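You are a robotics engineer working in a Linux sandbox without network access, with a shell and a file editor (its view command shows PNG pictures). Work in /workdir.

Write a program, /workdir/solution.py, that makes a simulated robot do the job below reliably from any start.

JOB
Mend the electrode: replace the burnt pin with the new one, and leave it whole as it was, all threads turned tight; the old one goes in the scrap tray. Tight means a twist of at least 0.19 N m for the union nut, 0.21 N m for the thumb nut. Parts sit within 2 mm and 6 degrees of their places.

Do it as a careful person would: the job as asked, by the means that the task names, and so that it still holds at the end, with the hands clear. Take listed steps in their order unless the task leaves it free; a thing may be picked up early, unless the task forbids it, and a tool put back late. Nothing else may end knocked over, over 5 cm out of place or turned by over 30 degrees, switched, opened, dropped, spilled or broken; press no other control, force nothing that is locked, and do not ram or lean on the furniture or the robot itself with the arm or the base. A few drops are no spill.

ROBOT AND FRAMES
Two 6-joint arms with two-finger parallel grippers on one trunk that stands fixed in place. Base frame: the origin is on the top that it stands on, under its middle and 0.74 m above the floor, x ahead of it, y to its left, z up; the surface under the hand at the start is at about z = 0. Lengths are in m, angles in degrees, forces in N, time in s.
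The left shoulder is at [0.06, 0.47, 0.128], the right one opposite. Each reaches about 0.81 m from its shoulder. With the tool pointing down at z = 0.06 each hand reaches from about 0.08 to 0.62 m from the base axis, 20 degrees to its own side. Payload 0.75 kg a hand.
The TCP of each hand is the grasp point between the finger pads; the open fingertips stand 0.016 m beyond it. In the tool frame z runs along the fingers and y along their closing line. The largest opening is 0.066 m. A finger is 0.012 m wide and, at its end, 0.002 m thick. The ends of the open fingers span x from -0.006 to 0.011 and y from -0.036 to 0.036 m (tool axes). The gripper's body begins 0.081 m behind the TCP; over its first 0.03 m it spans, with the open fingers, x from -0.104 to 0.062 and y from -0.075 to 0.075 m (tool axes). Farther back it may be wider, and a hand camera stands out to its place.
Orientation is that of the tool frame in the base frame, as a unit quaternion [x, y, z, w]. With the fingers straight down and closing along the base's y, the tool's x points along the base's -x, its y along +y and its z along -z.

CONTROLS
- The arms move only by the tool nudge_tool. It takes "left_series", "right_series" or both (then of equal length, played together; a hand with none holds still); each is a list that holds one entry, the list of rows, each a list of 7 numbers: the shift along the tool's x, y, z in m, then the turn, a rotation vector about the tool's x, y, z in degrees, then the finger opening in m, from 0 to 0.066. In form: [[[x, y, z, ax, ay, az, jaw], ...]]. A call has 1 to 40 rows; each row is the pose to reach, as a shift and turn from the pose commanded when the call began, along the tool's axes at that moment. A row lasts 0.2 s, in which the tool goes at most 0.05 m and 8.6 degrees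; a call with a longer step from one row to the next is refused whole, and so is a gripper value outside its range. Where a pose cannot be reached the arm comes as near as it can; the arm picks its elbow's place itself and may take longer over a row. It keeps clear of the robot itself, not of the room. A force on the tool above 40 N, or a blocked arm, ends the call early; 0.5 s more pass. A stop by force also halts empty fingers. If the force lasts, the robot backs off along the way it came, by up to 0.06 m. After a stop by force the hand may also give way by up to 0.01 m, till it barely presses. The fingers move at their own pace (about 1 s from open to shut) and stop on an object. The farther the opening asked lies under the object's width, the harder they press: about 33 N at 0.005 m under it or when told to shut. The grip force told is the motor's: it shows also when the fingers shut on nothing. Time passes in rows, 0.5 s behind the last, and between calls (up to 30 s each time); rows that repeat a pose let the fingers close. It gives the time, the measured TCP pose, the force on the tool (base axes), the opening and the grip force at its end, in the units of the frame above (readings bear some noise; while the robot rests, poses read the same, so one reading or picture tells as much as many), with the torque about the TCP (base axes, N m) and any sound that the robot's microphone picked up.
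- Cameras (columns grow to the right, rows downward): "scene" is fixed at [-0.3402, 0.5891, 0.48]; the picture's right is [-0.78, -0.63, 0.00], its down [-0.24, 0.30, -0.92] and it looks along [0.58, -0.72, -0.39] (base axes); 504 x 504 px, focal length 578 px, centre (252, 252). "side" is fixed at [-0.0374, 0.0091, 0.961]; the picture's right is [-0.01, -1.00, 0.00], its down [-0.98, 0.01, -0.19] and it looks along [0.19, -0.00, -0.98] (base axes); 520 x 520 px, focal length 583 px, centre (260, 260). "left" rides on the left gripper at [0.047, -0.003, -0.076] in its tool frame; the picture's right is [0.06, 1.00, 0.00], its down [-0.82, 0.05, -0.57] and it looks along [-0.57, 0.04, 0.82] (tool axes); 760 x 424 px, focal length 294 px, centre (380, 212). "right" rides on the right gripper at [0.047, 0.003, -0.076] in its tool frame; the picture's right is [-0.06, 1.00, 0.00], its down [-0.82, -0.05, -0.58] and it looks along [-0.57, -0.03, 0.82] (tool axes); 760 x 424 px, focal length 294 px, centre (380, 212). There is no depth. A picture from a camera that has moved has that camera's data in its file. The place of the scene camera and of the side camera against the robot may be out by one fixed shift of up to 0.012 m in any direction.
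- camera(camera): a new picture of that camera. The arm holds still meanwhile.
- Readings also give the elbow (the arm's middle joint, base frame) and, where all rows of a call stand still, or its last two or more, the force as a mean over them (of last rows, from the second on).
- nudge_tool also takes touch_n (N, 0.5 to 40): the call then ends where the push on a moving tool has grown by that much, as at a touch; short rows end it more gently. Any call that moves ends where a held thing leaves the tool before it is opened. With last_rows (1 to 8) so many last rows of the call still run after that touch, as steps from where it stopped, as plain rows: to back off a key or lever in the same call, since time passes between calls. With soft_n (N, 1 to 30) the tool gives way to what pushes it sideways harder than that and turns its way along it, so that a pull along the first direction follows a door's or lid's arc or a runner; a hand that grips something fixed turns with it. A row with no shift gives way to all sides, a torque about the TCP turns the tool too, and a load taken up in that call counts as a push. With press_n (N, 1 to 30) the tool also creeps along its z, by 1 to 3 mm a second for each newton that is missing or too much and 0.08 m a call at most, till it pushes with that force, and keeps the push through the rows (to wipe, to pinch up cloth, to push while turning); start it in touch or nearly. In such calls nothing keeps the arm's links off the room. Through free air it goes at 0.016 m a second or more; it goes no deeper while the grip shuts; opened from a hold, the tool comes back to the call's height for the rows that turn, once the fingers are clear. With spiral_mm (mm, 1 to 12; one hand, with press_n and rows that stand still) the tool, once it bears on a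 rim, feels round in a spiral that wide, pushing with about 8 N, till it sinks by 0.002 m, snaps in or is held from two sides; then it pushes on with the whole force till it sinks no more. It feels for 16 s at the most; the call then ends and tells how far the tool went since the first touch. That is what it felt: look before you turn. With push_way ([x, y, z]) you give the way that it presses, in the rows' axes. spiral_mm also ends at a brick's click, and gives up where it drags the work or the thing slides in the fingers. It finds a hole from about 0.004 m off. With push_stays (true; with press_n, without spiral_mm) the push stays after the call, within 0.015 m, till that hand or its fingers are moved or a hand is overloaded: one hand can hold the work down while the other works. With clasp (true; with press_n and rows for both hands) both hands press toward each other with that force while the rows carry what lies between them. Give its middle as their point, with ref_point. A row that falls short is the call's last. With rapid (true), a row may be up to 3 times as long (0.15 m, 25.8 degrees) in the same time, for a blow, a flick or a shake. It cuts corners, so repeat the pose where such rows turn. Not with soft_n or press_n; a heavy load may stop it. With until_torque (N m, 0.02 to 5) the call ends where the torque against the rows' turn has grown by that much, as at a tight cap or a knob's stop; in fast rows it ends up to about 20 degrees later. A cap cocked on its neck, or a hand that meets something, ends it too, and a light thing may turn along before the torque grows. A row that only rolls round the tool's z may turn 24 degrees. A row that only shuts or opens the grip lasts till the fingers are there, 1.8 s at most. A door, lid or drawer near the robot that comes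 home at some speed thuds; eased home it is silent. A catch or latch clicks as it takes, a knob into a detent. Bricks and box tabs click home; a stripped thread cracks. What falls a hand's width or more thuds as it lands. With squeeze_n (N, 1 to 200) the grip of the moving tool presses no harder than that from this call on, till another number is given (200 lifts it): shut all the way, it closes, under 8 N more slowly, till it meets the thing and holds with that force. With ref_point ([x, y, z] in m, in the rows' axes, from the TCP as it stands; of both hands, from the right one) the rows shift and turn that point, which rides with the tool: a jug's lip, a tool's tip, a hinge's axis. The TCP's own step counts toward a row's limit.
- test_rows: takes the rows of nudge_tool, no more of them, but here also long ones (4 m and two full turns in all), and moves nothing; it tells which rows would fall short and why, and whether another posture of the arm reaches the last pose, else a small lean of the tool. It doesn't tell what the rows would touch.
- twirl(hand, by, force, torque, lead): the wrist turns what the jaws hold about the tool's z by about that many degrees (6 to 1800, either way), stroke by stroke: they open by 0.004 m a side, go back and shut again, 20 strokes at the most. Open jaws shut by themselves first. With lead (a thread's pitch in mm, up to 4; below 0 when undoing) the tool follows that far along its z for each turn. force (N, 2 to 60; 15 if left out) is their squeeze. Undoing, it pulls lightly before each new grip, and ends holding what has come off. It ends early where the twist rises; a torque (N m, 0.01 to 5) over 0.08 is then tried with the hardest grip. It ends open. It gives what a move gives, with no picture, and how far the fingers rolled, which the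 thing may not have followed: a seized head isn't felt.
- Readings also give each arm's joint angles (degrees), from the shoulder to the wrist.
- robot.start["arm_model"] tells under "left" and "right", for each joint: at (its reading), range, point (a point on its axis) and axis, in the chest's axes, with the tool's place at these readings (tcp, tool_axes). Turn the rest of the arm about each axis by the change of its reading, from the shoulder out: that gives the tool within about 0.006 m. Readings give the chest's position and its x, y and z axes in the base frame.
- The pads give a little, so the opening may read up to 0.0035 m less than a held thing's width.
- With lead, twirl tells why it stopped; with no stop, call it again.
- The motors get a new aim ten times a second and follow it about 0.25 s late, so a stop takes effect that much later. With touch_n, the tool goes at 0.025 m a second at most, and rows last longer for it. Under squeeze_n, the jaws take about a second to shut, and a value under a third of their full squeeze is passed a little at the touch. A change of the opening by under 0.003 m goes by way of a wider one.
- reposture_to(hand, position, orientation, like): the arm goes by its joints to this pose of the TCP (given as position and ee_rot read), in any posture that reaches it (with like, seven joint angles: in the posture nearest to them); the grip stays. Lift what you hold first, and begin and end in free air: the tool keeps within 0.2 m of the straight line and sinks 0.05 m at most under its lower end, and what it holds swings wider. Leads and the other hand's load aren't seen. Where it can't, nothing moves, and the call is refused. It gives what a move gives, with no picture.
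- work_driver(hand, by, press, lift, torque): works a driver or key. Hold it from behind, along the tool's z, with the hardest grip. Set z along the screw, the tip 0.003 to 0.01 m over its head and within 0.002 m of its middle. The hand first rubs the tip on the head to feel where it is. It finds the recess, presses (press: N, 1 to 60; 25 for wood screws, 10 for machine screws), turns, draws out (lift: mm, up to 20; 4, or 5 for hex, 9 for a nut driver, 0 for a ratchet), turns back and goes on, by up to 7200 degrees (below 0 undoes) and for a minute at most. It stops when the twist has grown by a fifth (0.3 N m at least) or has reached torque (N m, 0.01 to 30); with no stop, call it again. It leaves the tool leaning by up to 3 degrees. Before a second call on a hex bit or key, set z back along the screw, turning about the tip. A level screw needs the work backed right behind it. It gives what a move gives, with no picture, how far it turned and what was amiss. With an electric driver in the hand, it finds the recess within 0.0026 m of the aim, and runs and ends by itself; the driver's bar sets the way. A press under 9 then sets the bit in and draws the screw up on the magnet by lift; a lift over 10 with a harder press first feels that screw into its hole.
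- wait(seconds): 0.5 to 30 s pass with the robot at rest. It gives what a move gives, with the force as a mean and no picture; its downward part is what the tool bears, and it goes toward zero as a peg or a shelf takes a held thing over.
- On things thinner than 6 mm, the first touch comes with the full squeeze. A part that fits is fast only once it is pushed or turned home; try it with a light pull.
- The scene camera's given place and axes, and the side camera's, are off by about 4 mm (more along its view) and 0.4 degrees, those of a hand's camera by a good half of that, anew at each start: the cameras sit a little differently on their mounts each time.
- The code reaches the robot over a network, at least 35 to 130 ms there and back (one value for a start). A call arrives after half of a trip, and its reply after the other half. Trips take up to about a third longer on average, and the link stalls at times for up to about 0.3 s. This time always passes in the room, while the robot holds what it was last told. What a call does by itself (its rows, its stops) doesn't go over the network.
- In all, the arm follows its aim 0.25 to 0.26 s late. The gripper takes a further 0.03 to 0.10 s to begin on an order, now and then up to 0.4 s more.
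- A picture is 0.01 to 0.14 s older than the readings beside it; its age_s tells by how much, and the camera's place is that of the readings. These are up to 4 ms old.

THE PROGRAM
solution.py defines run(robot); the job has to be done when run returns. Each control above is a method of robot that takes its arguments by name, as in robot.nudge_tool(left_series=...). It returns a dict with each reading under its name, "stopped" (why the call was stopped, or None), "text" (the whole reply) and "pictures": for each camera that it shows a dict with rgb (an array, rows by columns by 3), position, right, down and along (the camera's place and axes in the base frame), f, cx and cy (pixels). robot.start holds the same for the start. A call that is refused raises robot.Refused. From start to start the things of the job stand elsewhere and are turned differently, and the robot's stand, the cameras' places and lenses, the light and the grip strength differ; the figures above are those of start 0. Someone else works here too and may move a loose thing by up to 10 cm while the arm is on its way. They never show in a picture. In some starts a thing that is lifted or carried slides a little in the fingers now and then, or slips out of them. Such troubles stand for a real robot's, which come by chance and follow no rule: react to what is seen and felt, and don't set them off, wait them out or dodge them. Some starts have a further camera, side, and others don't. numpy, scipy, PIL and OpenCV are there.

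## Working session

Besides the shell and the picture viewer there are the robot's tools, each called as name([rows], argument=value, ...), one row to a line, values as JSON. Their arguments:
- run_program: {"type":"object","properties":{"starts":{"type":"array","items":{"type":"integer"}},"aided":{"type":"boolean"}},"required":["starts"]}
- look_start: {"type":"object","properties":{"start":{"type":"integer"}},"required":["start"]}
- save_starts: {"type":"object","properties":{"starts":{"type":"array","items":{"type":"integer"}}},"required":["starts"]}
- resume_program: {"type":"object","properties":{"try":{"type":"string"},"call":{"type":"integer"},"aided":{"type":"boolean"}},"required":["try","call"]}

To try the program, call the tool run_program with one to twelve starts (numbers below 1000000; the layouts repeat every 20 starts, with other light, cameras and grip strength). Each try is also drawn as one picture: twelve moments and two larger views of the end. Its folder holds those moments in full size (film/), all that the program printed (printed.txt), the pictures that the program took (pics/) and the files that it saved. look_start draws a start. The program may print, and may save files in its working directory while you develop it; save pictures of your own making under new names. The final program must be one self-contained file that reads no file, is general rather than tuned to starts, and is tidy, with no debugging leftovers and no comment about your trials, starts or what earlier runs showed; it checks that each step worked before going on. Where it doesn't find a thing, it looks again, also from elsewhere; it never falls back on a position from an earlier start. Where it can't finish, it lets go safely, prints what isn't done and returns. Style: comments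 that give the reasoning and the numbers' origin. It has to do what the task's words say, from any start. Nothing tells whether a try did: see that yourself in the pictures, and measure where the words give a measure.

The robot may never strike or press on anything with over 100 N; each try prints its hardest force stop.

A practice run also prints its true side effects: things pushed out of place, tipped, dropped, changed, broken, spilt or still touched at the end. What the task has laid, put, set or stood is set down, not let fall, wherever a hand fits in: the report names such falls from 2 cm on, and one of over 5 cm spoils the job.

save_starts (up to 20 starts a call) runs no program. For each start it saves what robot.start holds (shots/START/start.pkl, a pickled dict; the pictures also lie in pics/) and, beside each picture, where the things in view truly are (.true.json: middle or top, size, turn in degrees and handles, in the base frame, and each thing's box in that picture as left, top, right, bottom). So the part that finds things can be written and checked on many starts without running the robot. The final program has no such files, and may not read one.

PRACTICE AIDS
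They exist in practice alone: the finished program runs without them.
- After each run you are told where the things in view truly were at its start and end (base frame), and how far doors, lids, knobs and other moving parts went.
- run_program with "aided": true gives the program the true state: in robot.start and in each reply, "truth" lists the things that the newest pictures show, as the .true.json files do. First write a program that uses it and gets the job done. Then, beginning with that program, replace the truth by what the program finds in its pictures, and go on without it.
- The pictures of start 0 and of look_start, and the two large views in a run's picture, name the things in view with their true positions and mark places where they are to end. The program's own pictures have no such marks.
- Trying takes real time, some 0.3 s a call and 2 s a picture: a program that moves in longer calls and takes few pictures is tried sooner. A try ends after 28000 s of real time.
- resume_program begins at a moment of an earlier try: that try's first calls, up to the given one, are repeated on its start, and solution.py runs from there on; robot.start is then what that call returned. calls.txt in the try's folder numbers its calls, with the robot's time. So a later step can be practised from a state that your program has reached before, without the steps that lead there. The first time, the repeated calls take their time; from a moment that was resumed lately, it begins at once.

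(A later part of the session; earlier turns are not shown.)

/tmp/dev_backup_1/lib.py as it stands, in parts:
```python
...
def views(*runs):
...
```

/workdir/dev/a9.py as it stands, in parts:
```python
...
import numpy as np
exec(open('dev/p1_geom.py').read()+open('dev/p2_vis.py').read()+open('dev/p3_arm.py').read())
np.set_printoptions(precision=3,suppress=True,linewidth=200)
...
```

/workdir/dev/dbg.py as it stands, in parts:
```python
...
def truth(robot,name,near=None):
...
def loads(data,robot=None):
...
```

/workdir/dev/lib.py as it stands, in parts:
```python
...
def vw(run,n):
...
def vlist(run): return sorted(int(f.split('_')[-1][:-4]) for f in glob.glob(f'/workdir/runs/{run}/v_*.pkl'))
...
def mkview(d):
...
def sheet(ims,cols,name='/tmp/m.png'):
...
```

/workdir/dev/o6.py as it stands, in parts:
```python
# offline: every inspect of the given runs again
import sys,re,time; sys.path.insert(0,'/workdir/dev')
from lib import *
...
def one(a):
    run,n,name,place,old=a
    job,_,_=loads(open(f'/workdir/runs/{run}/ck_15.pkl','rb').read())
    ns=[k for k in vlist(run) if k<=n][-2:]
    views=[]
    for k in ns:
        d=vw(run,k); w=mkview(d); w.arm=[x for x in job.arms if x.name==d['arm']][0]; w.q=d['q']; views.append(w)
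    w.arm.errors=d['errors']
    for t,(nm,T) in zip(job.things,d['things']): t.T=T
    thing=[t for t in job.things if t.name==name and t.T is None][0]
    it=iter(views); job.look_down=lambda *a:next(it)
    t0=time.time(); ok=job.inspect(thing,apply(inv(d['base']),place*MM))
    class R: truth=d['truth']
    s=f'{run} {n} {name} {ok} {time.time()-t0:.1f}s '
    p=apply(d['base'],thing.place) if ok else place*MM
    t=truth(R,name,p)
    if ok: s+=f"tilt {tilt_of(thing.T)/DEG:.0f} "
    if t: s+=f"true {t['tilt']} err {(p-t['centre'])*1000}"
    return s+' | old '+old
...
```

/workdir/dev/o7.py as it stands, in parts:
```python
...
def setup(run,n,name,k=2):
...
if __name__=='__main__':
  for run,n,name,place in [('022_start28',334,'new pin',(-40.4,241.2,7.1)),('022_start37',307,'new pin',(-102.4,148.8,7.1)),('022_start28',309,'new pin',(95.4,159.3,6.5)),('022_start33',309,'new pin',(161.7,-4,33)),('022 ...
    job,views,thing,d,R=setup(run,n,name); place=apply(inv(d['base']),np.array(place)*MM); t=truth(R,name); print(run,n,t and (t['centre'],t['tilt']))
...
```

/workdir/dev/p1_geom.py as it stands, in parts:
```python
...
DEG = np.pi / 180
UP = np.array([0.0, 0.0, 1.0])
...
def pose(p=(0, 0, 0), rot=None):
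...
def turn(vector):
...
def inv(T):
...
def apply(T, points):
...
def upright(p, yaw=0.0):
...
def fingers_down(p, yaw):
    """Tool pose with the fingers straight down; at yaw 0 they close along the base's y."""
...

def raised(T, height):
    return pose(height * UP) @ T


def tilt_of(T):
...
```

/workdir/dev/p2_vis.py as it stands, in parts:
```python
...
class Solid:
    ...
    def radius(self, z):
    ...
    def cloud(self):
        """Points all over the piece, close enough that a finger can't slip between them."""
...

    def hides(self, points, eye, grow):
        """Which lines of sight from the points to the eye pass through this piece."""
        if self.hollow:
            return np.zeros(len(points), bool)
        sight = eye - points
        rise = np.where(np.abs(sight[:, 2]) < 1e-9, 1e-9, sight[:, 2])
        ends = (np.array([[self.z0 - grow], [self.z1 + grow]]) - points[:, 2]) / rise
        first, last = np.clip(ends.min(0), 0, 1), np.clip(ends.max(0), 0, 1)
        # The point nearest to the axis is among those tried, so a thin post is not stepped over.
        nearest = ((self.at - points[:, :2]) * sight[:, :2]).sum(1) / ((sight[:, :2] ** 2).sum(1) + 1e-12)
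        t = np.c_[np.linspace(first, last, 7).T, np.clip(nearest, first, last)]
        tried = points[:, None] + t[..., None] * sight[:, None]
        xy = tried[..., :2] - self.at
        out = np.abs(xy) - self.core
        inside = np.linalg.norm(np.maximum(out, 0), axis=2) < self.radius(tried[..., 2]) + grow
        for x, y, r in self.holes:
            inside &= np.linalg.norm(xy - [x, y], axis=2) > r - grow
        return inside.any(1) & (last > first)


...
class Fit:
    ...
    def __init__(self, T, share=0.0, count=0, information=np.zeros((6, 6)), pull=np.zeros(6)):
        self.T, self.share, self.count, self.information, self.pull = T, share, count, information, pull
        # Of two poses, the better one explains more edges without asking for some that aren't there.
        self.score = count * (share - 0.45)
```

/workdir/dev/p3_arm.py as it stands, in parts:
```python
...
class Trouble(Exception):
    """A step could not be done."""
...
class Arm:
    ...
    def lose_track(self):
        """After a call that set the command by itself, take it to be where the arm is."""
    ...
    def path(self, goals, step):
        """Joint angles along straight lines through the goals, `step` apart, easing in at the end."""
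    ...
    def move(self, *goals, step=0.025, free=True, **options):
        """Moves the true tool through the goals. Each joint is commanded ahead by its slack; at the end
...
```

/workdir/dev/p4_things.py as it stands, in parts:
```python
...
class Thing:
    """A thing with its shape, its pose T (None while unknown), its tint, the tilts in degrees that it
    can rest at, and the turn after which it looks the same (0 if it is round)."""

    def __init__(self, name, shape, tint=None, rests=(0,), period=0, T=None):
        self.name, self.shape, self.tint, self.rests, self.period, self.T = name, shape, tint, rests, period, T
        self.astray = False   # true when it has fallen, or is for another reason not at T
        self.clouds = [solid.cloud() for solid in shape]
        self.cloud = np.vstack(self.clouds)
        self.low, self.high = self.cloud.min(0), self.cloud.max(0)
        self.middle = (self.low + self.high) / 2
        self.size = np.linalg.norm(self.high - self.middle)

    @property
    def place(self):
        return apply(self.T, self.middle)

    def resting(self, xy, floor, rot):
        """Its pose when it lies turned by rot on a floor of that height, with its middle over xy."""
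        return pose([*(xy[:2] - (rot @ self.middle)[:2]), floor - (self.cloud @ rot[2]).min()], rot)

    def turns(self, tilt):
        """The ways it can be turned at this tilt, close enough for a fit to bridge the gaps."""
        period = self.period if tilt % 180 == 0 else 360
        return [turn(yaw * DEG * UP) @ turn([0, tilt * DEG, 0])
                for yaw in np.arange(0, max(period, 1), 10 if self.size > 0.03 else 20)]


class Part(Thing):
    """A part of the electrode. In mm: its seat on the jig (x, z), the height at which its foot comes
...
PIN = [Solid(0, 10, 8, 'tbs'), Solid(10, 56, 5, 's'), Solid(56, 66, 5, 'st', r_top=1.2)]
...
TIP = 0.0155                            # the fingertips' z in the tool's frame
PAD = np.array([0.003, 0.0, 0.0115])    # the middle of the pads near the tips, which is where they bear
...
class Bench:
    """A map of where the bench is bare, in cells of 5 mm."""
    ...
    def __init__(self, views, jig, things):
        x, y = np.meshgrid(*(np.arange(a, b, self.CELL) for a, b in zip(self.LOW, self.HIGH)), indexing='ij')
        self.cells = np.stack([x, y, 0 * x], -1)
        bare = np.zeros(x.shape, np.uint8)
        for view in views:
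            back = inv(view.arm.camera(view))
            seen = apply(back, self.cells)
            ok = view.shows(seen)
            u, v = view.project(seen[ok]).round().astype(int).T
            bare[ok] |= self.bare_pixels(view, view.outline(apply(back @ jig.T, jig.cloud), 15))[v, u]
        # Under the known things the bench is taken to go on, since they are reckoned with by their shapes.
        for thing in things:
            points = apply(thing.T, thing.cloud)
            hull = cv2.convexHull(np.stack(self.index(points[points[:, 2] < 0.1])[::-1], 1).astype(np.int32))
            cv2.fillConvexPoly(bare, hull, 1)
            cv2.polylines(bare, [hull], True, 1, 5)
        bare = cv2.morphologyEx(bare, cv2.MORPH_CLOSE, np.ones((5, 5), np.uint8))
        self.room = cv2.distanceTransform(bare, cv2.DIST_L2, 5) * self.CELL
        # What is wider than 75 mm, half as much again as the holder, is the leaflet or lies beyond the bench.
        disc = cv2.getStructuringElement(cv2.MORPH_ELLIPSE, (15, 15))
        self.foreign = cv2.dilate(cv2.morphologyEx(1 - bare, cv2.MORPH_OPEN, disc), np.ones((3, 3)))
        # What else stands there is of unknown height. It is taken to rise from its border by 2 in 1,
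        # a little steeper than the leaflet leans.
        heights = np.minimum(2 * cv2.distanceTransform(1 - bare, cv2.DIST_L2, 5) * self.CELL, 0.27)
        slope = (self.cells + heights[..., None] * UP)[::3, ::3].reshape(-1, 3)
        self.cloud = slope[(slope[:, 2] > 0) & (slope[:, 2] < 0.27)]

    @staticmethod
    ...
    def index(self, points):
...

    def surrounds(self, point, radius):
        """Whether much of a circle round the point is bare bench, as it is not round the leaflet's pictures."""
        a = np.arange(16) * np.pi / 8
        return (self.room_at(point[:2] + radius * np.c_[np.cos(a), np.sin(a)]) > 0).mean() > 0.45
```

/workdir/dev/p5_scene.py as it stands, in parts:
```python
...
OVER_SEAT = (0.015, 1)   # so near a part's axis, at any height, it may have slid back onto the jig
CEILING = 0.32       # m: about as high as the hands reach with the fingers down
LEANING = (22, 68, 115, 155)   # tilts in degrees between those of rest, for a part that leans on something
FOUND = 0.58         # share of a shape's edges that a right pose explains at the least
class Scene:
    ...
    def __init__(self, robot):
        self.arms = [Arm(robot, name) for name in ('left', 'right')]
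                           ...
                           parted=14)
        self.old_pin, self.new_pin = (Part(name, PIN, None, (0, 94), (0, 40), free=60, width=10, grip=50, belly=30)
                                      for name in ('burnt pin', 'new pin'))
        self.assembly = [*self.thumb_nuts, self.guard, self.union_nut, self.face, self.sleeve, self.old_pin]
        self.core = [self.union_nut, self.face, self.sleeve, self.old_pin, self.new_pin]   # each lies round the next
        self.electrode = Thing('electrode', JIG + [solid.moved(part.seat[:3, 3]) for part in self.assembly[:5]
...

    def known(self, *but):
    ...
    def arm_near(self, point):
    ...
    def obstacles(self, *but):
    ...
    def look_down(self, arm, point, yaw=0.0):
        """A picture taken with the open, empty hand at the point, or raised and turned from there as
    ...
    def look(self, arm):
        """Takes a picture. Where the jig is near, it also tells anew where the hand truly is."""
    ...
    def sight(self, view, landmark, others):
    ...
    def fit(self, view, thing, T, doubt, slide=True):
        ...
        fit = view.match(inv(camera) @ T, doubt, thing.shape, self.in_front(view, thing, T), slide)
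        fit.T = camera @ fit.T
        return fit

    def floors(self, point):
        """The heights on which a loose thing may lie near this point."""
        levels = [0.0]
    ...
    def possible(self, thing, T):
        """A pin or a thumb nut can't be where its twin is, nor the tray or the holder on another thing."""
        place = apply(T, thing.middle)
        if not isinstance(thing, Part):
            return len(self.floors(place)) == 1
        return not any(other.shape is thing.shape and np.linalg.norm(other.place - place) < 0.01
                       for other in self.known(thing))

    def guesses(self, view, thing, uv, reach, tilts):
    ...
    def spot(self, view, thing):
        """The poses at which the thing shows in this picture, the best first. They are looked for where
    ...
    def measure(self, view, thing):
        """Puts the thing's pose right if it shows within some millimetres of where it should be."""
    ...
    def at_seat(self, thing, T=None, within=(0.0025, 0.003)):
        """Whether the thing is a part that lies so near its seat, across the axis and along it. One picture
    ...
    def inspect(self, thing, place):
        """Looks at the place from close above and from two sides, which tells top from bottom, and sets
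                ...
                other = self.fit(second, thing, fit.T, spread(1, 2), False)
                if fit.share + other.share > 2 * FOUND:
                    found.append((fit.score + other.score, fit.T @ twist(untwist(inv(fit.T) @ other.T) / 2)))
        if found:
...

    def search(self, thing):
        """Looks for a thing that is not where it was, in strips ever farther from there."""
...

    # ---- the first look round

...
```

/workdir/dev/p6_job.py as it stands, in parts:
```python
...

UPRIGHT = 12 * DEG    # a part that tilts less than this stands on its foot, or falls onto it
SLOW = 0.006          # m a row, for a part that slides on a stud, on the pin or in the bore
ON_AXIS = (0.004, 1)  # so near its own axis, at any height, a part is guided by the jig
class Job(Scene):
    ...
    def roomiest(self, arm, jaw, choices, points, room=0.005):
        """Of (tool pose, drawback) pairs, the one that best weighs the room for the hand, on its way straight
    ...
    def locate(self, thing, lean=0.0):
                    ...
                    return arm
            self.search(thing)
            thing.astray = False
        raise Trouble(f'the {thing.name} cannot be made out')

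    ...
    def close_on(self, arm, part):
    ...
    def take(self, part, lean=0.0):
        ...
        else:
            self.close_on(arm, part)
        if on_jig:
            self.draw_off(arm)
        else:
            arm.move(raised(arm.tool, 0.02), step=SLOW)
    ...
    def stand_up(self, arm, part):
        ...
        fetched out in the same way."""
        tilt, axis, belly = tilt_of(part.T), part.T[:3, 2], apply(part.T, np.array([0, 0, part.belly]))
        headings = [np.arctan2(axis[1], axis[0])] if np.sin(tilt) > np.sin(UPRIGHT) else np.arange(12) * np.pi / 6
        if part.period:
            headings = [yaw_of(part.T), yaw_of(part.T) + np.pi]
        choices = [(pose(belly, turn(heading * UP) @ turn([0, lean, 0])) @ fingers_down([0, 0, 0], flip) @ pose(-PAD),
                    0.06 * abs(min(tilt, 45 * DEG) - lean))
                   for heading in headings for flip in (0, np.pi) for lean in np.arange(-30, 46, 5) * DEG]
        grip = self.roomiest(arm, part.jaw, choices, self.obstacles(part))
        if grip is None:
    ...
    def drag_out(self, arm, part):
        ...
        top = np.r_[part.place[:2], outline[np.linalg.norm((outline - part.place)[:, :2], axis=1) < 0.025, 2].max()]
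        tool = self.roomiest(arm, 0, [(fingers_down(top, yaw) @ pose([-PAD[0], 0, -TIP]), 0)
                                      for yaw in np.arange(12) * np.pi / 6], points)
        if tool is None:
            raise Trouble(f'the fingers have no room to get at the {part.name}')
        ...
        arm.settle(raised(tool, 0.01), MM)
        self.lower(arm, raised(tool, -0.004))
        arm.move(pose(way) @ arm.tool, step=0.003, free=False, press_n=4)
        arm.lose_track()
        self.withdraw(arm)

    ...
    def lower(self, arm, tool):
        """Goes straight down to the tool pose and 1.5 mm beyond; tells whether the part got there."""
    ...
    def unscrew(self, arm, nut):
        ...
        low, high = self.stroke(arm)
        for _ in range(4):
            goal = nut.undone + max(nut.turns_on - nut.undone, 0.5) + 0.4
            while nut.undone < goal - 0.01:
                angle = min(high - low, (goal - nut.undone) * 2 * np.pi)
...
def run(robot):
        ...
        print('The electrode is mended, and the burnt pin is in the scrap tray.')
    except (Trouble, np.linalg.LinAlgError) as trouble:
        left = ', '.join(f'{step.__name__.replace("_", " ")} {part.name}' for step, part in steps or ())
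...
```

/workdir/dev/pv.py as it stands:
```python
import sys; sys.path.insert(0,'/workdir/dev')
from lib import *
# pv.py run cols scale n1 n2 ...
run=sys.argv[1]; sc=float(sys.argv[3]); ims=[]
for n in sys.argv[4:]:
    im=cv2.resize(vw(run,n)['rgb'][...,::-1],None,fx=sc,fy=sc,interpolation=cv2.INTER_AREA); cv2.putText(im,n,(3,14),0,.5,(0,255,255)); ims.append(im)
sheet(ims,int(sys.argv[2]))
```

```bash
cd /workdir; python3 - <<'E'
def sub(f,a,b):
    s=open(f).read(); assert s.count(a)==1,(f,a,s.count(a)); open(f,'w').write(s.replace(a,b))
p1,p2,p4,p5,p6='dev/p1_geom.py','dev/p2_vis.py','dev/p4_things.py','dev/p5_scene.py','dev/p6_job.py'
import os
f=p1 if 'def hides' in open(p1).read() else p2
sub(f,'''    def hides(self, points, eye, grow):
        """Which lines of sight from the points to the eye pass through this piece."""
        if self.hollow:
            return np.zeros(len(points), bool)
        sight''','''    def contains(self, points, grow):
        xy, z = points[..., :2] - self.at, points[..., 2]
        inside = np.linalg.norm(np.maximum(np.abs(xy) - self.core, 0), axis=-1) < self.radius(z) + grow
        for x, y, r in self.holes:
            inside &= np.linalg.norm(xy - [x, y], axis=-1) > r - grow
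        return inside & (z > self.z0 - grow - 1e-6) & (z < self.z1 + grow + 1e-6) & (not self.hollow)

    def hides(self, points, eye, grow):
        """Which lines of sight from the points to the eye pass through this piece."""
        sight''')
sub(f,'''        tried = points[:, None] + t[..., None] * sight[:, None]
        xy = tried[..., :2] - self.at
        out = np.abs(xy) - self.core
        inside = np.linalg.norm(np.maximum(out, 0), axis=2) < self.radius(tried[..., 2]) + grow
        for x, y, r in self.holes:
            inside &= np.linalg.norm(xy - [x, y], axis=2) > r - grow
        return inside.any(1) & (last > first)
''','''        return self.contains(points[:, None] + t[..., None] * sight[:, None], grow).any(1) & (last > first)
''')
sub(p2,'''        # Of two poses, the better one explains more edges without asking for some that aren't there.
        self.score = count * (share - 0.45)
''','''
    @property
    def score(self):
        """Of two poses, the better one explains more edges without asking for some that aren't there."""
        return self.count * (self.share - 0.45)
''')
sub(p4,'''        # What else stands there is of unknown height. It is taken to rise from its border by 2 in 1,
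        # a little steeper than the leaflet leans.
        heights = np.minimum(2 * cv2.distanceTransform(1 - bare, cv2.DIST_L2, 5) * self.CELL, 0.27)
        slope = (self.cells + heights[..., None] * UP)[::3, ::3].reshape(-1, 3)
        self.cloud = slope[(slope[:, 2] > 0) & (slope[:, 2] < 0.27)]
''','''        # What else stands there is of unknown height. It is taken to rise from its border by 2 in 1, a little
        # steeper than the leaflet leans, up to the leaflet's 0.27 m. That faces the work, and its sides are upright.
        depth = cv2.distanceTransform(1 - bare, cv2.DIST_L2, 5)
        rows, middle = np.arange(len(bare))[:, None], self.index(jig.place[None])[0][0]
        ahead = rows - np.maximum.accumulate(np.where(wide & (rows > middle), 0, rows))
        behind = np.minimum.accumulate(np.where(wide & (rows < middle), len(bare), rows)[::-1])[::-1] - rows
        heights = np.minimum(2 * self.CELL * np.max([depth, ahead, behind], axis=0), 0.27)[::3, ::3]
        beside = np.maximum(cv2.erode(heights, np.ones((3, 3))), self.CELL)
        self.cloud = np.vstack([(self.cells[::3, ::3] + (heights - down)[..., None] * UP)[heights - down >= beside]
                                for down in np.arange(0, 0.27, 0.035)])
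''')
sub(p4,'''        disc = cv2.getStructuringElement(cv2.MORPH_ELLIPSE, (15, 15))
        self.foreign = cv2.dilate(cv2.morphologyEx(1 - bare, cv2.MORPH_OPEN, disc), np.ones((3, 3)))
''','''        wide = cv2.morphologyEx(1 - bare, cv2.MORPH_OPEN, cv2.getStructuringElement(cv2.MORPH_ELLIPSE, (15, 15)))
        self.foreign = cv2.dilate(wide, np.ones((3, 3)))
''')
sub(p4,'''    def surrounds(self, point, radius):''','''    def open_between(self, a, b):
        return not self.foreign[self.index(np.linspace(a, b, 50))].any()

    def surrounds(self, point, radius):''')
sub(p5,'''        fit.T = camera @ fit.T
        return fit
''','''        fit.T = camera @ fit.T
        if thing.shape is PIN and np.sin(tilt_of(fit.T)) > 0.8:
            fit.share /= 0.75   # lying, the steel mirrors the bench, and a quarter of its outline doesn't show
        return fit
''')
sub(p5,'''        """A pin or a thumb nut can't be where its twin is, nor the tray or the holder on another thing."""
        place = apply(T, thing.middle)
        if not isinstance(thing, Part):
            return len(self.floors(place)) == 1
        return not any(other.shape is thing.shape and np.linalg.norm(other.place - place) < 0.01
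                       for other in self.known(thing))
''','''        """The tray and the holder stand on the bench. A part is not where its twin is, does not reach into
        another thing by more than a picture can err, and leans only where there is something to lean on."""
        place, points = apply(T, thing.middle), apply(T, thing.cloud)
        if not isinstance(thing, Part):
            return len(self.floors(place)) == 1
        near = [other for other in self.known(thing) if np.linalg.norm(other.place - place) < thing.size + other.size]
        for other in near:
            inside = np.any([solid.contains(apply(inv(other.T), points), -0.002) for solid in other.shape], axis=0)
            if inside.mean() > 0.05 or other.shape is thing.shape and np.linalg.norm(other.place - place) < 0.01:
                return False
        rests = np.abs(np.array(thing.rests) * DEG - tilt_of(T)).min() < UPRIGHT
        return rests or cKDTree(points).query(self.obstacles(thing), distance_upper_bound=0.01)[0].min() < 0.01
''')
sub(p5,"if fit.share + other.share > 2 * FOUND:","if fit.share + other.share > 2 * FOUND and self.possible(thing, fit.T):")
sub(p6,"UPRIGHT = 12 * DEG    # a part that tilts less than this stands on its foot, or falls onto it\n","")
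sub(p5,"LEANING = ","UPRIGHT = 12 * DEG   # a part that tilts less than this stands on its foot, or falls onto it\nLEANING = ")
s=open(p5).read(); a=s.index("    def search(self, thing):"); b=s.index("    # ---- the first look round")
s=s[:a]+'''    def likely_places(self, thing, was):
        """Where a lost thing may be: back on the jig, or wherever it seems to show in pictures taken ever
        farther from where it was. The hand stays on this side of the leaflet and of the bench's edge."""
        if self.at_seat(thing, was, OVER_SEAT):
            yield apply(self.jig.T @ thing.seat, thing.middle)
        for step in (0, -0.09, 0.09, -0.18, 0.18, -0.27, 0.27):
            for way, turned in (([1, 0], False), ([0, 1], True)):
                point = np.r_[apply(was, thing.middle)[:2] + step * np.array(way), 0.12 + 1.5 * thing.size]
                if not step or self.bench.open_between(self.jig.place, point):
                    arm = self.arm_near(point)
                    view = self.look_down(arm, point, -turned * arm.side * np.pi / 2)
                    for fit in self.spot(view, thing) if view else ():
                        yield apply(fit.T, thing.middle)

    def search(self, thing):
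        """Looks for a thing that is not where it was. Meanwhile it counts as being nowhere."""
        was, thing.T, looked = thing.T, None, []
        try:
            for place in self.likely_places(thing, was):
                if all(np.linalg.norm(place - other) > 0.01 for other in looked):
                    looked.append(place)
                    if self.inspect(thing, place):
                        return
            raise Trouble(f'the {thing.name} is nowhere to be seen')
        finally:
            thing.astray = thing.T is None
            thing.T = was if thing.astray else thing.T

'''+s[b:]
open(p5,'w').write(s)
sub(p6,'''            self.search(thing)
            thing.astray = False
''','''            self.search(thing)
''')
sub(p6,'''        self.lower(arm, raised(tool, -0.004))
        arm.move(pose(way) @ arm.tool, step=0.003, free=False, press_n=4)
        arm.lose_track()
''','''        self.lower(arm, raised(tool, -0.004))
        arm.move(raised(arm.tool, -0.002), pose(way) @ raised(arm.tool, -0.002), step=0.003, free=False, touch_n=20)
''')
sub(p6,'''        else:
            self.close_on(arm, part)
        if on_jig:
''','''        elif on_jig or self.measure(self.look(arm), part):   # a loose part may have been moved meanwhile
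            self.close_on(arm, part)
        else:
            raise Trouble(f'the {part.name} is not between the fingers')
        if on_jig:
''')
sub(p6,'''        for _ in range(4):
            goal = nut.undone + max(nut.turns_on - nut.undone, 0.5) + 0.4
''','''        for more in (0, 0.9, 0.9, 0.9):
            goal = max(nut.turns_on + 0.4, nut.undone + more)
''')
sub(p6,"    except (Trouble, np.linalg.LinAlgError) as trouble:","    except Exception as trouble:   # whatever it was, the hand has to let go and leave")
E
cat > /tmp/a.py <<'E'
import sys; sys.path.insert(0,'/workdir/dev')
from lib import *
ims=[]
for run in ['021_start33','022_start28','022_start37','022_start35','021_start11','018_start5','018_start12','018_start1','021_start18','018_start9']:
    job,_,_=loads(open(f'/workdir/runs/{run}/ck_15.pkl','rb').read()); views=[]
    for n in vlist(run)[:6]:
        d=vw(run,n); w=mkview(d); w.arm=[a for a in job.arms if a.name==d['arm']][0]; w.q=d['q']; views.append(w)
    b=Bench(views,job.jig,job.known()); im=np.zeros(b.room.shape+(3,),np.uint8); im[b.room>0]=(60,90,60)
    for p in b.cloud[np.argsort(b.cloud[:,2])]:
        i,j=b.index(p[None]); im[i[0]-1:i[0]+2,j[0]-1:j[0]+2]=cv2.applyColorMap(np.uint8([[p[2]/0.27*255]]),cv2.COLORMAP_JET)[0,0]
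    for t in job.known(): im[b.index(apply(t.T,t.cloud))]=255
    im=cv2.resize(im[::-1,::-1],None,fx=1.4,fy=1.4,interpolation=0); cv2.putText(im,f'{run} {len(b.cloud)}',(3,12),0,.4,(255,255,255)); ims.append(im)
sheet(ims,4)
E
OMP_NUM_THREADS=1 python3 /tmp/a.py; OMP_NUM_THREADS=1 python3 dev/o6.py 022 | cut -c1-120 | awk '{k=$1 $3 $5 $NF; if(++c[$1 $3 $4 $5]<=5) print}'
```

```text
022_start28 116 spatter guard True 6.9s tilt 0 true 0 err [-0.2 -0.2 -0.2] | old 0.3
022_start28 274 new pin False 3.4s true 113 err [  46.4 -148.3   29. ] | old 156.4
022_start28 282 new pin False 3.4s true 113 err [  58. -149.   59.] | old 158.9
022_start28 293 new pin False 3.3s true 113 err [  58. -149.   59.] | old False
022_start28 302 new pin False 4.6s true 113 err [  12.4 -349.2   -8.7] | old False
022_start28 309 new pin True 4.5s tilt 114 true 113 err [ 0.7 -0.8 -0.1] | old 113.9
022_start28 328 new pin False 1.6s true 94 err [-27.1 186.7  -0.9] | old False
022_start33 122 spatter guard True 6.8s tilt 6 true 6 err [-0.5 -0.1 -0.2] | old 5.7
022_start33 169 union nut False 6.4s true 25 err [  0.   -2.  -21.1] | old False
022_start33 175 union nut True 6.8s tilt 24 true 25 err [-0.2 -0.5  0.1] | old 24.2
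022_start33 196 union nut False 2.3s true 0 err [-56.3  68.6  -0.2] | old False
022_start33 204 union nut True 2.3s tilt 1 true 0 err [0.4 0.1 1.9] | old 0.7
022_start33 256 sleeve True 3.1s tilt 1 true 0 err [-0.4 -0.5  2.9] | old 1.3
022_start33 309 new pin False 3.5s true 94 err [-40.3 125.   26. ] | old 157.3
022_start33 321 new pin False 3.3s true 94 err [-52. 129.  66.] | old 161.7
022_start33 327 new pin False 3.2s true 94 err [-52. 129.  66.] | old 163.8
022_start33 339 new pin False 3.2s true 94 err [-52. 129.  66.] | old 161.7
022_start33 350 new pin False 3.2s true 94 err [-52. 129.  66.] | old 161.9
022_start35 157 union nut True 6.0s tilt 1 true 0 err [ 0.3 -0.2 -0.9] | old 0.8
022_start35 211 electrode face True 5.4s tilt 1 true 0 err [-0.3 -0.3  0.2] | old 0.8
022_start35 246 sleeve True 3.2s tilt 1 true 0 err [ 0.1 -0.3  0.7] | old 1.0
022_start35 282 burnt pin False 5.0s true 94 err [-31.8  71.4  -7.6] | old False
022_start35 286 burnt pin False 4.0s true 94 err [  1.7 -25.5 -12.5] | old 164.9
022_start35 301 burnt pin False 3.7s true 94 err [  9. -46.  54.] | old 153.2
022_start35 309 burnt pin False 3.7s true 94 err [  9. -46.  54.] | old 158.7
022_start35 317 burnt pin False 3.7s true 94 err [  9. -46.  54.] | old 157.1
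022_start37 180 electrode face True 5.5s tilt 0 true 0 err [ 0.6 -0.3 -1.3] | old 0.1
022_start37 225 sleeve True 3.4s tilt 0 true 0 err [ 0.1  0.1 -0.5] | old 0.2
022_start37 261 burnt pin True 4.0s tilt 0 true 0 err [ 0.   0.3 -0.6] | old 0.4
022_start37 301 new pin False 3.5s true 94 err [ 193.7 -149.    36.5] | old False
022_start37 307 new pin False 3.0s true 94 err [ 2.6 -0.2  0.1] | old False
022_start37 313 new pin False 1.6s true 94 err [ 27.3 280.1  -1.6] | old False
022_start37 319 new pin False 3.9s true 94 err [120.  -21.2  26.1] | old False
022_start37 325 new pin False 4.8s true 94 err [220.  -60.1   9.3] | old False
```

View /tmp/m.png

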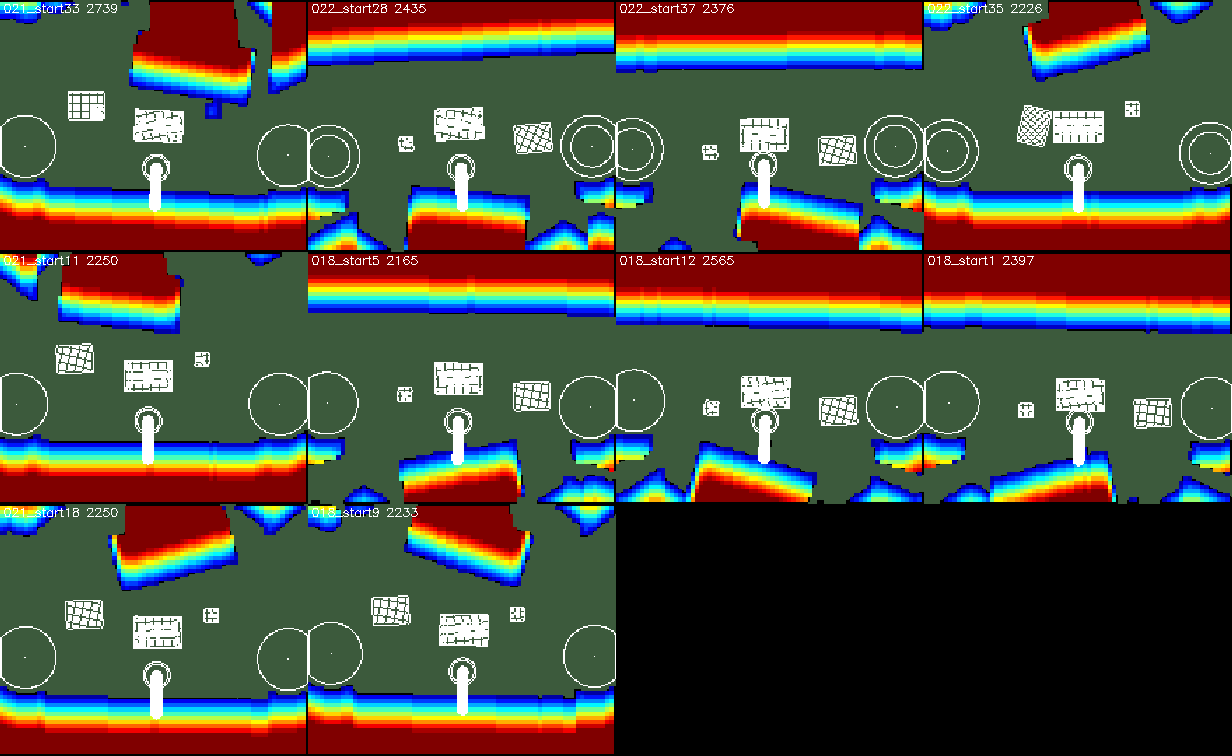

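```bash
cd /workdir; python3 - <<'E'
def sub(f,a,b):
    s=open(f).read(); assert s.count(a)==1,(f,a,s.count(a)); open(f,'w').write(s.replace(a,b))
p4,p5='dev/p4_things.py','dev/p5_scene.py'
sub(p5,"if thing.shape is PIN and","if thing in (self.old_pin, self.new_pin) and")
sub(p4,'''        heights = np.minimum(2 * self.CELL * np.max([depth, ahead, behind], axis=0), 0.27)[::3, ::3]
''','''        # Spread by 40 mm sideways, this also holds at the sides of a leaflet that is turned by 17 degrees.
        depth = np.maximum(depth, wide * cv2.dilate((ahead + behind).astype(np.float32), np.ones((1, 17))))
        heights = np.minimum(2 * self.CELL * depth, 0.27)[::3, ::3]
''')
E
cat > /tmp/b.py <<'E'
import sys; sys.path.insert(0,'/workdir/dev')
from o7 import *
from multiprocessing import Pool
# spot on the first search views
def one(a):
    run,n,name=a
    job,views,thing,d,R=setup(run,n,name,1); t=truth(R,name)
    job.bench=job.bench; fits=job.spot(views[0],thing)
    return f"{run} {n} true {t and np.array(t['centre'])*1000} "+' '.join(f"{apply(d['base']@f.T,thing.middle)*1000}{tilt_of(f.T)/DEG:.0f}:{f.share:.2f}/{f.count}" for f in fits[:4])
J=[('022_start33',305,'new pin'),('022_start28',270,'new pin'),('022_start28',324,'new pin'),('022_start37',295,'new pin'),('022_start37',297,'new pin'),('022_start37',303,'new pin'),('022_start35',274,'burnt pin'),('022_start35',276,'burnt pin'),('022_start35',278,'burnt pin')]
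with Pool(2) as p:
    for s in p.map(one,J): print(s)
E
OMP_NUM_THREADS=1 python3 /tmp/b.py; python3 -c "
import sys; sys.path.insert(0,'/workdir/dev')
from lib import *
print(vlist('022_start35')[38:60], vlist('022_start37')[50:66])"; grep -A12 "DROP burnt" runs/022_start35/dev.txt | cut -c1-120
```

```text
[244, 246, 248, 254, 256, 261, 264, 266, 276, 278, 280, 282, 284, 286, 288, 299, 301, 304, 307, 309, 312, 315] [279, 281, 284, 297, 299, 301, 303, 305, 307, 309, 311, 313, 315, 317, 319, 321]
270 687s DROP burnt pin at [151.6   9.  116.9] tilt 0.3 err [-0.4  0.  -0.1] true tilt 0 yaw -90.0
dropped burnt pin; trying again
272 STOPPED stopped in row 5 (left hand): the held thing left the tool; the commanded pose is now the 
276 702s measure True 0.89 182 scrap tray at [151.2 155.4  14.5] tilt 0.4 err [-0.8 -0.6  0.5] true tilt 0 yaw -14.0 mov
276 702s SEARCH burnt pin at [110.6  37.8 109.7] tilt 0.2 err [-30.4  -8.2  90.7] true tilt 94 yaw 87.0
278 707s sight left 0.72 529 [-0.3  0.2  0.4]
282 717s inspect False [109.2 117.4  11.4] 
284 728s sight left 0.70 646 [ 0.5  0.1 -0.1]
286 734s sight left 0.73 777 [-0.1  0.3 -0.5]
286 734s inspect True [142.7  20.5   6.5] burnt pin at [153.1   7.4  29.5] tilt 164.9 err [ 12.1 -38.6  10.5] true tilt 
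288 741s sight left 0.74 504 [-0.2 -0.1  0.2]
288 741s measure True 0.62 42 burnt pin at [153.9   7.8  29.8] tilt 164.9 err [ 12.9 -38.2  10.8] true tilt 94 yaw 87.0 
288 741s STAND_UP burnt pin at [153.9   7.8  29.8] tilt 164.9 err [ 12.9 -38.2  10.8] true tilt 94 yaw 87.0multiprocessing.pool.RemoteTraceback: 
"""
Traceback (most recent call last):
  File "/tmp/b.py", line 7, in one
    job,views,thing,d,R=setup(run,n,name,1); t=truth(R,name)
                        ~~~~~^^^^^^^^^^^^^^
  File "/workdir/dev/o7.py", line 10, in setup
    thing=[t for t in job.things if t.name==name and t.T is None][0]
          ~~~~~~~~~~~~~~~~~~~~~~~~~~~~~~~~~~~~~~~~~~~~~~~~~~~~~~~^^^
IndexError: list index out of range
"""

The above exception was the direct cause of the following exception:

Traceback (most recent call last):
  File "/tmp/b.py", line 12, in <module>
    for s in p.map(one,J): print(s)
             ~~~~~^^^^^^^
IndexError: list index out of range
```

```bash
cd /workdir; python3 - <<'E'
def sub(f,a,b):
    s=open(f).read(); assert s.count(a)==1,(f,a,s.count(a)); open(f,'w').write(s.replace(a,b))
p6='dev/p6_job.py'
sub(p6,'''        tilt, axis, belly = tilt_of(part.T), part.T[:3, 2], apply(part.T, np.array([0, 0, part.belly]))
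''','''        tilt, axis = tilt_of(part.T), part.T[:3, 2]
''')
sub(p6,'''        choices = [(pose(belly, turn(heading * UP) @ turn([0, lean, 0])) @ fingers_down([0, 0, 0], flip) @ pose(-PAD),
                    0.06 * abs(min(tilt, 45 * DEG) - lean))
                   for heading in headings for flip in (0, np.pi) for lean in np.arange(-30, 46, 5) * DEG]
''','''        shifts = (0, -0.012, 0.012, 0.022) if part in self.pins else (0,)   # all along a pin's shank
        choices = [(leaning(apply(part.T, (part.belly + shift) * UP), heading, lean, flip) @ pose(-PAD),
                    0.06 * abs(min(tilt, 45 * DEG) - lean) + 0.2 * abs(shift))
                   for heading in headings for flip in (0, np.pi) for lean in np.arange(-45, 46, 5) * DEG
                   for shift in shifts]
''')
sub(p6,'''        tool = self.roomiest(arm, 0, [(fingers_down(top, yaw) @ pose([-PAD[0], 0, -TIP]), 0)
                                      for yaw in np.arange(12) * np.pi / 6], points)
''','''        tool = self.roomiest(arm, 0, [(leaning(top, heading, lean) @ pose([-PAD[0], 0, -TIP]), 0.02 * abs(lean))
                                      for heading in np.arange(12) * np.pi / 6 for lean in (0, 30 * DEG, -30 * DEG)],
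                             points)
''')
sub('dev/p1_geom.py','''def raised(T, height):''','''def leaning(p, heading, lean, roll=0.0):
    """Tool pose with the hand leaning toward the heading, and the fingers closing across that."""
    return pose(p, turn(heading * UP) @ turn([0, lean, 0])) @ fingers_down([0, 0, 0], roll)


def raised(T, height):''')
sub('dev/p5_scene.py','''        self.old_pin, self.new_pin = (Part(name, PIN, None, (0, 94), (0, 40), free=60, width=10, grip=50, belly=30)
                                      for name in ('burnt pin', 'new pin'))
''','''        self.pins = [Part(name, PIN, None, (0, 94), (0, 40), free=60, width=10, grip=50, belly=30)
                     for name in ('burnt pin', 'new pin')]
        self.old_pin, self.new_pin = self.pins
''')
sub('dev/p5_scene.py',"if thing in (self.old_pin, self.new_pin) and","if thing in self.pins and")
sub('dev/p5_scene.py',"self.sleeve, self.old_pin, self.new_pin]   #","self.sleeve, *self.pins]   #")
sub('dev/o7.py',"    views=[]\n","    views=[]; job.pins=[job.old_pin,job.new_pin]\n")
sub('dev/o6.py',"    views=[]\n","    views=[]; job.pins=[job.old_pin,job.new_pin]\n")
E
sed -i "s/^J=.*/J=[('022_start33',305,'new pin'),('022_start28',270,'new pin'),('022_start28',324,'new pin'),('022_start37',297,'new pin'),('022_start37',303,'new pin'),('022_start35',278,'burnt pin'),('022_start35',286,'burnt pin')]/" /tmp/b.py; OMP_NUM_THREADS=1 python3 /tmp/b.py; python3 dev/pv.py 022_start35 2 0.8 278 284; cp /tmp/m.png /tmp/a.png; python3 dev/pv.py 022_start33 2 0.8 305 305; cp /tmp/m.png /tmp/b.png; python3 dev/pv.py 022_start28 2 0.8 270 324;  python3 -c "
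import cv2,numpy as np
b=cv2.imread('/tmp/b.png'); m=cv2.imread('/tmp/m.png'); m[:,m.shape[1]//2:]=b[:,:m.shape[1]//2]
cv2.imwrite('/tmp/m.png',np.vstack([cv2.imread('/tmp/a.png'),m]))"
```

```text
022_start33 305 true [ 202. -129.    7.] [ 203.1 -130.1    7.1]93:0.59/79
022_start28 270 true [ 92. 149.  14.] 
022_start28 324 true [-38. 240.   7.] [-39.5 240.4   5. ]94:0.53/83
022_start37 297 true [-105.  149.    7.] 
022_start37 303 true [-105.  149.    7.] [-102.4  148.8    7.1]94:0.77/61
022_start35 278 true [141.  46.  19.] [109.7 116.9  11.4]94:0.74/79 [ 99.7 196.7   6.2]94:0.60/61 [143.   20.2   6.5]94:0.70/15
022_start35 286 true [141.  46.  19.] 
```

View /tmp/m.png

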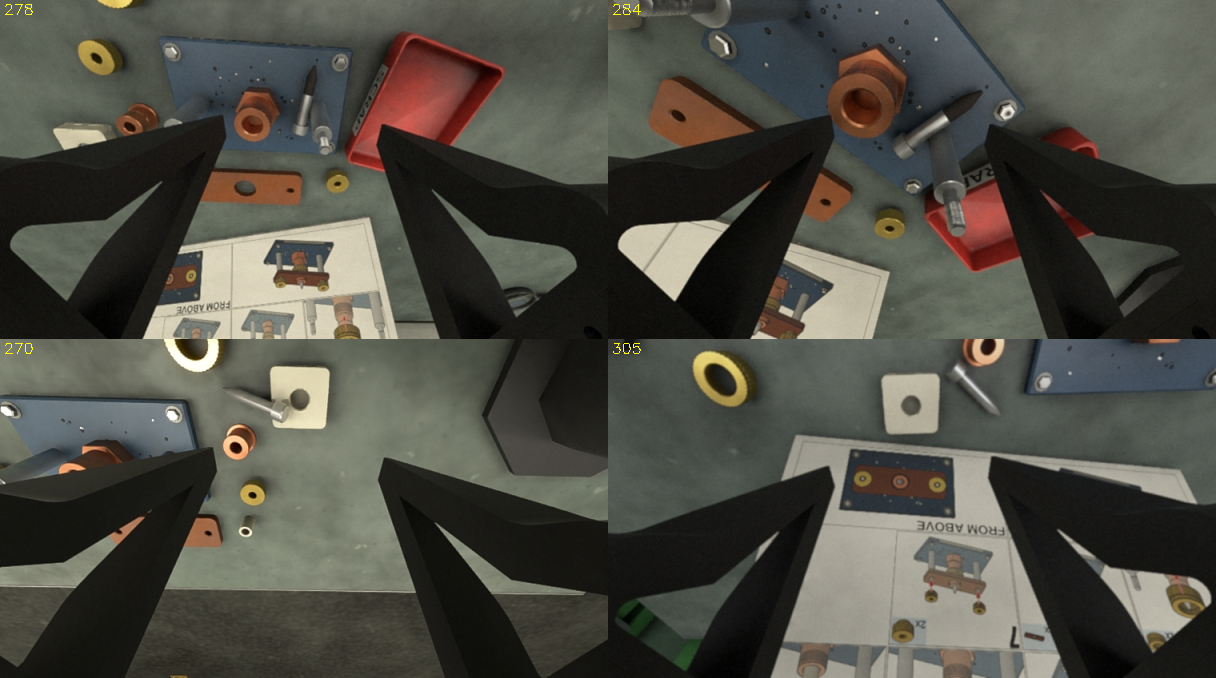

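```bash
cd /workdir; ls; ls dev; wc -l dev/p*.py; cat dev/p1_geom.py
```

```text
dev
pics
runs
shots
solution.py
start0
a1.py
a10.py
a11.py
a2.py
a3.py
a4.py
a4b.py
a5.py
a6.py
a7.py
a8.py
a9.py
base0.py
build.py
bundle.py
dbg.py
e1.py
e2.py
final_v1.txt
hooks.py
hs.py
kin.py
lag.py
lag2.py
lag3.py
lag4.py
lag5.py
lib.py
m0.py
m1.py
m2.py
m3.py
m4.py
m5.py
m6.py
mont.py
o1.py
o2.py
o3.py
o4.py
o5.py
o6.py
o7.py
p1_geom.py
p2_vis.py
p3_arm.py
p4_things.py
p5_scene.py
p6_job.py
pl.py
pp.py
pv.py
s1.py
t_drop.py
t_rows.py
t_survey.py
vis.py
   88 dev/p1_geom.py
  302 dev/p2_vis.py
  302 dev/p3_arm.py
  189 dev/p4_things.py
  379 dev/p5_scene.py
  473 dev/p6_job.py
   10 dev/pl.py
    8 dev/pp.py
    7 dev/pv.py
 1758 total
import copy
import itertools

import cv2
import numpy as np
from scipy.spatial import cKDTree
from scipy.spatial.transform import Rotation

MM = 0.001
DEG = np.pi / 180
UP = np.array([0.0, 0.0, 1.0])


# ---------------------------------------------------------------- rigid motions (4 x 4 matrices)

def pose(p=(0, 0, 0), rot=None):
    T = np.eye(4)
    T[:3, 3] = p
    if rot is not None:
        T[:3, :3] = rot
    return T


def turn(vector):
    return cv2.Rodrigues(np.array(vector, float))[0]


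def inv(T):
    return pose(-T[:3, :3].T @ T[:3, 3], T[:3, :3].T)


def apply(T, points):
    return points @ T[:3, :3].T + T[:3, 3]


def twist(x):
    """The motion given by a shift x[:3] and a rotation vector x[3:]."""
    return pose(x[:3], turn(x[3:]))


def untwist(T):
    return np.r_[T[:3, 3], Rotation.from_matrix(T[:3, :3]).as_rotvec()]


def adjoint(T):
    """Takes a small twist in T's own axes to the same twist in the axes that T is given in."""
    rot = T[:3, :3]
    return np.block([[rot, np.cross(T[:3, 3], rot.T).T], [np.zeros((3, 3)), rot]])


def upright(p, yaw=0.0):
    return pose(p, turn([0, 0, yaw]))


def fingers_down(p, yaw):
    """Tool pose with the fingers straight down; at yaw 0 they close along the base's y."""
    return pose(p, turn([0, 0, yaw]) @ np.diag([-1.0, 1.0, -1.0]))


def leaning(p, heading, lean, roll=0.0):
    """Tool pose with the hand leaning toward the heading, and the fingers closing across that."""
    return pose(p, turn(heading * UP) @ turn([0, lean, 0])) @ fingers_down([0, 0, 0], roll)


def raised(T, height):
    return pose(height * UP) @ T


def tilt_of(T):
    return np.arccos(np.clip(T[2, 2], -1, 1))


def yaw_of(T):
    """The yaw of an upright part or of a tool with the fingers down: both go by their y axis."""
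    return np.arctan2(-T[0, 1], T[1, 1])


def wrap(angle, period=2 * np.pi):
    return (angle + period / 2) % period - period / 2


def spread(shift_mm, turn_deg, of=np.eye(4)):
    """Covariance of a twist of the pose `of`, from standard deviations (one or three of each kind)
    along the axes that the pose is given in."""
    axes = adjoint(pose(rot=of[:3, :3]))
    return axes.T @ np.diag(np.r_[np.ones(3) * shift_mm * MM, np.ones(3) * turn_deg * DEG] ** 2) @ axes
```

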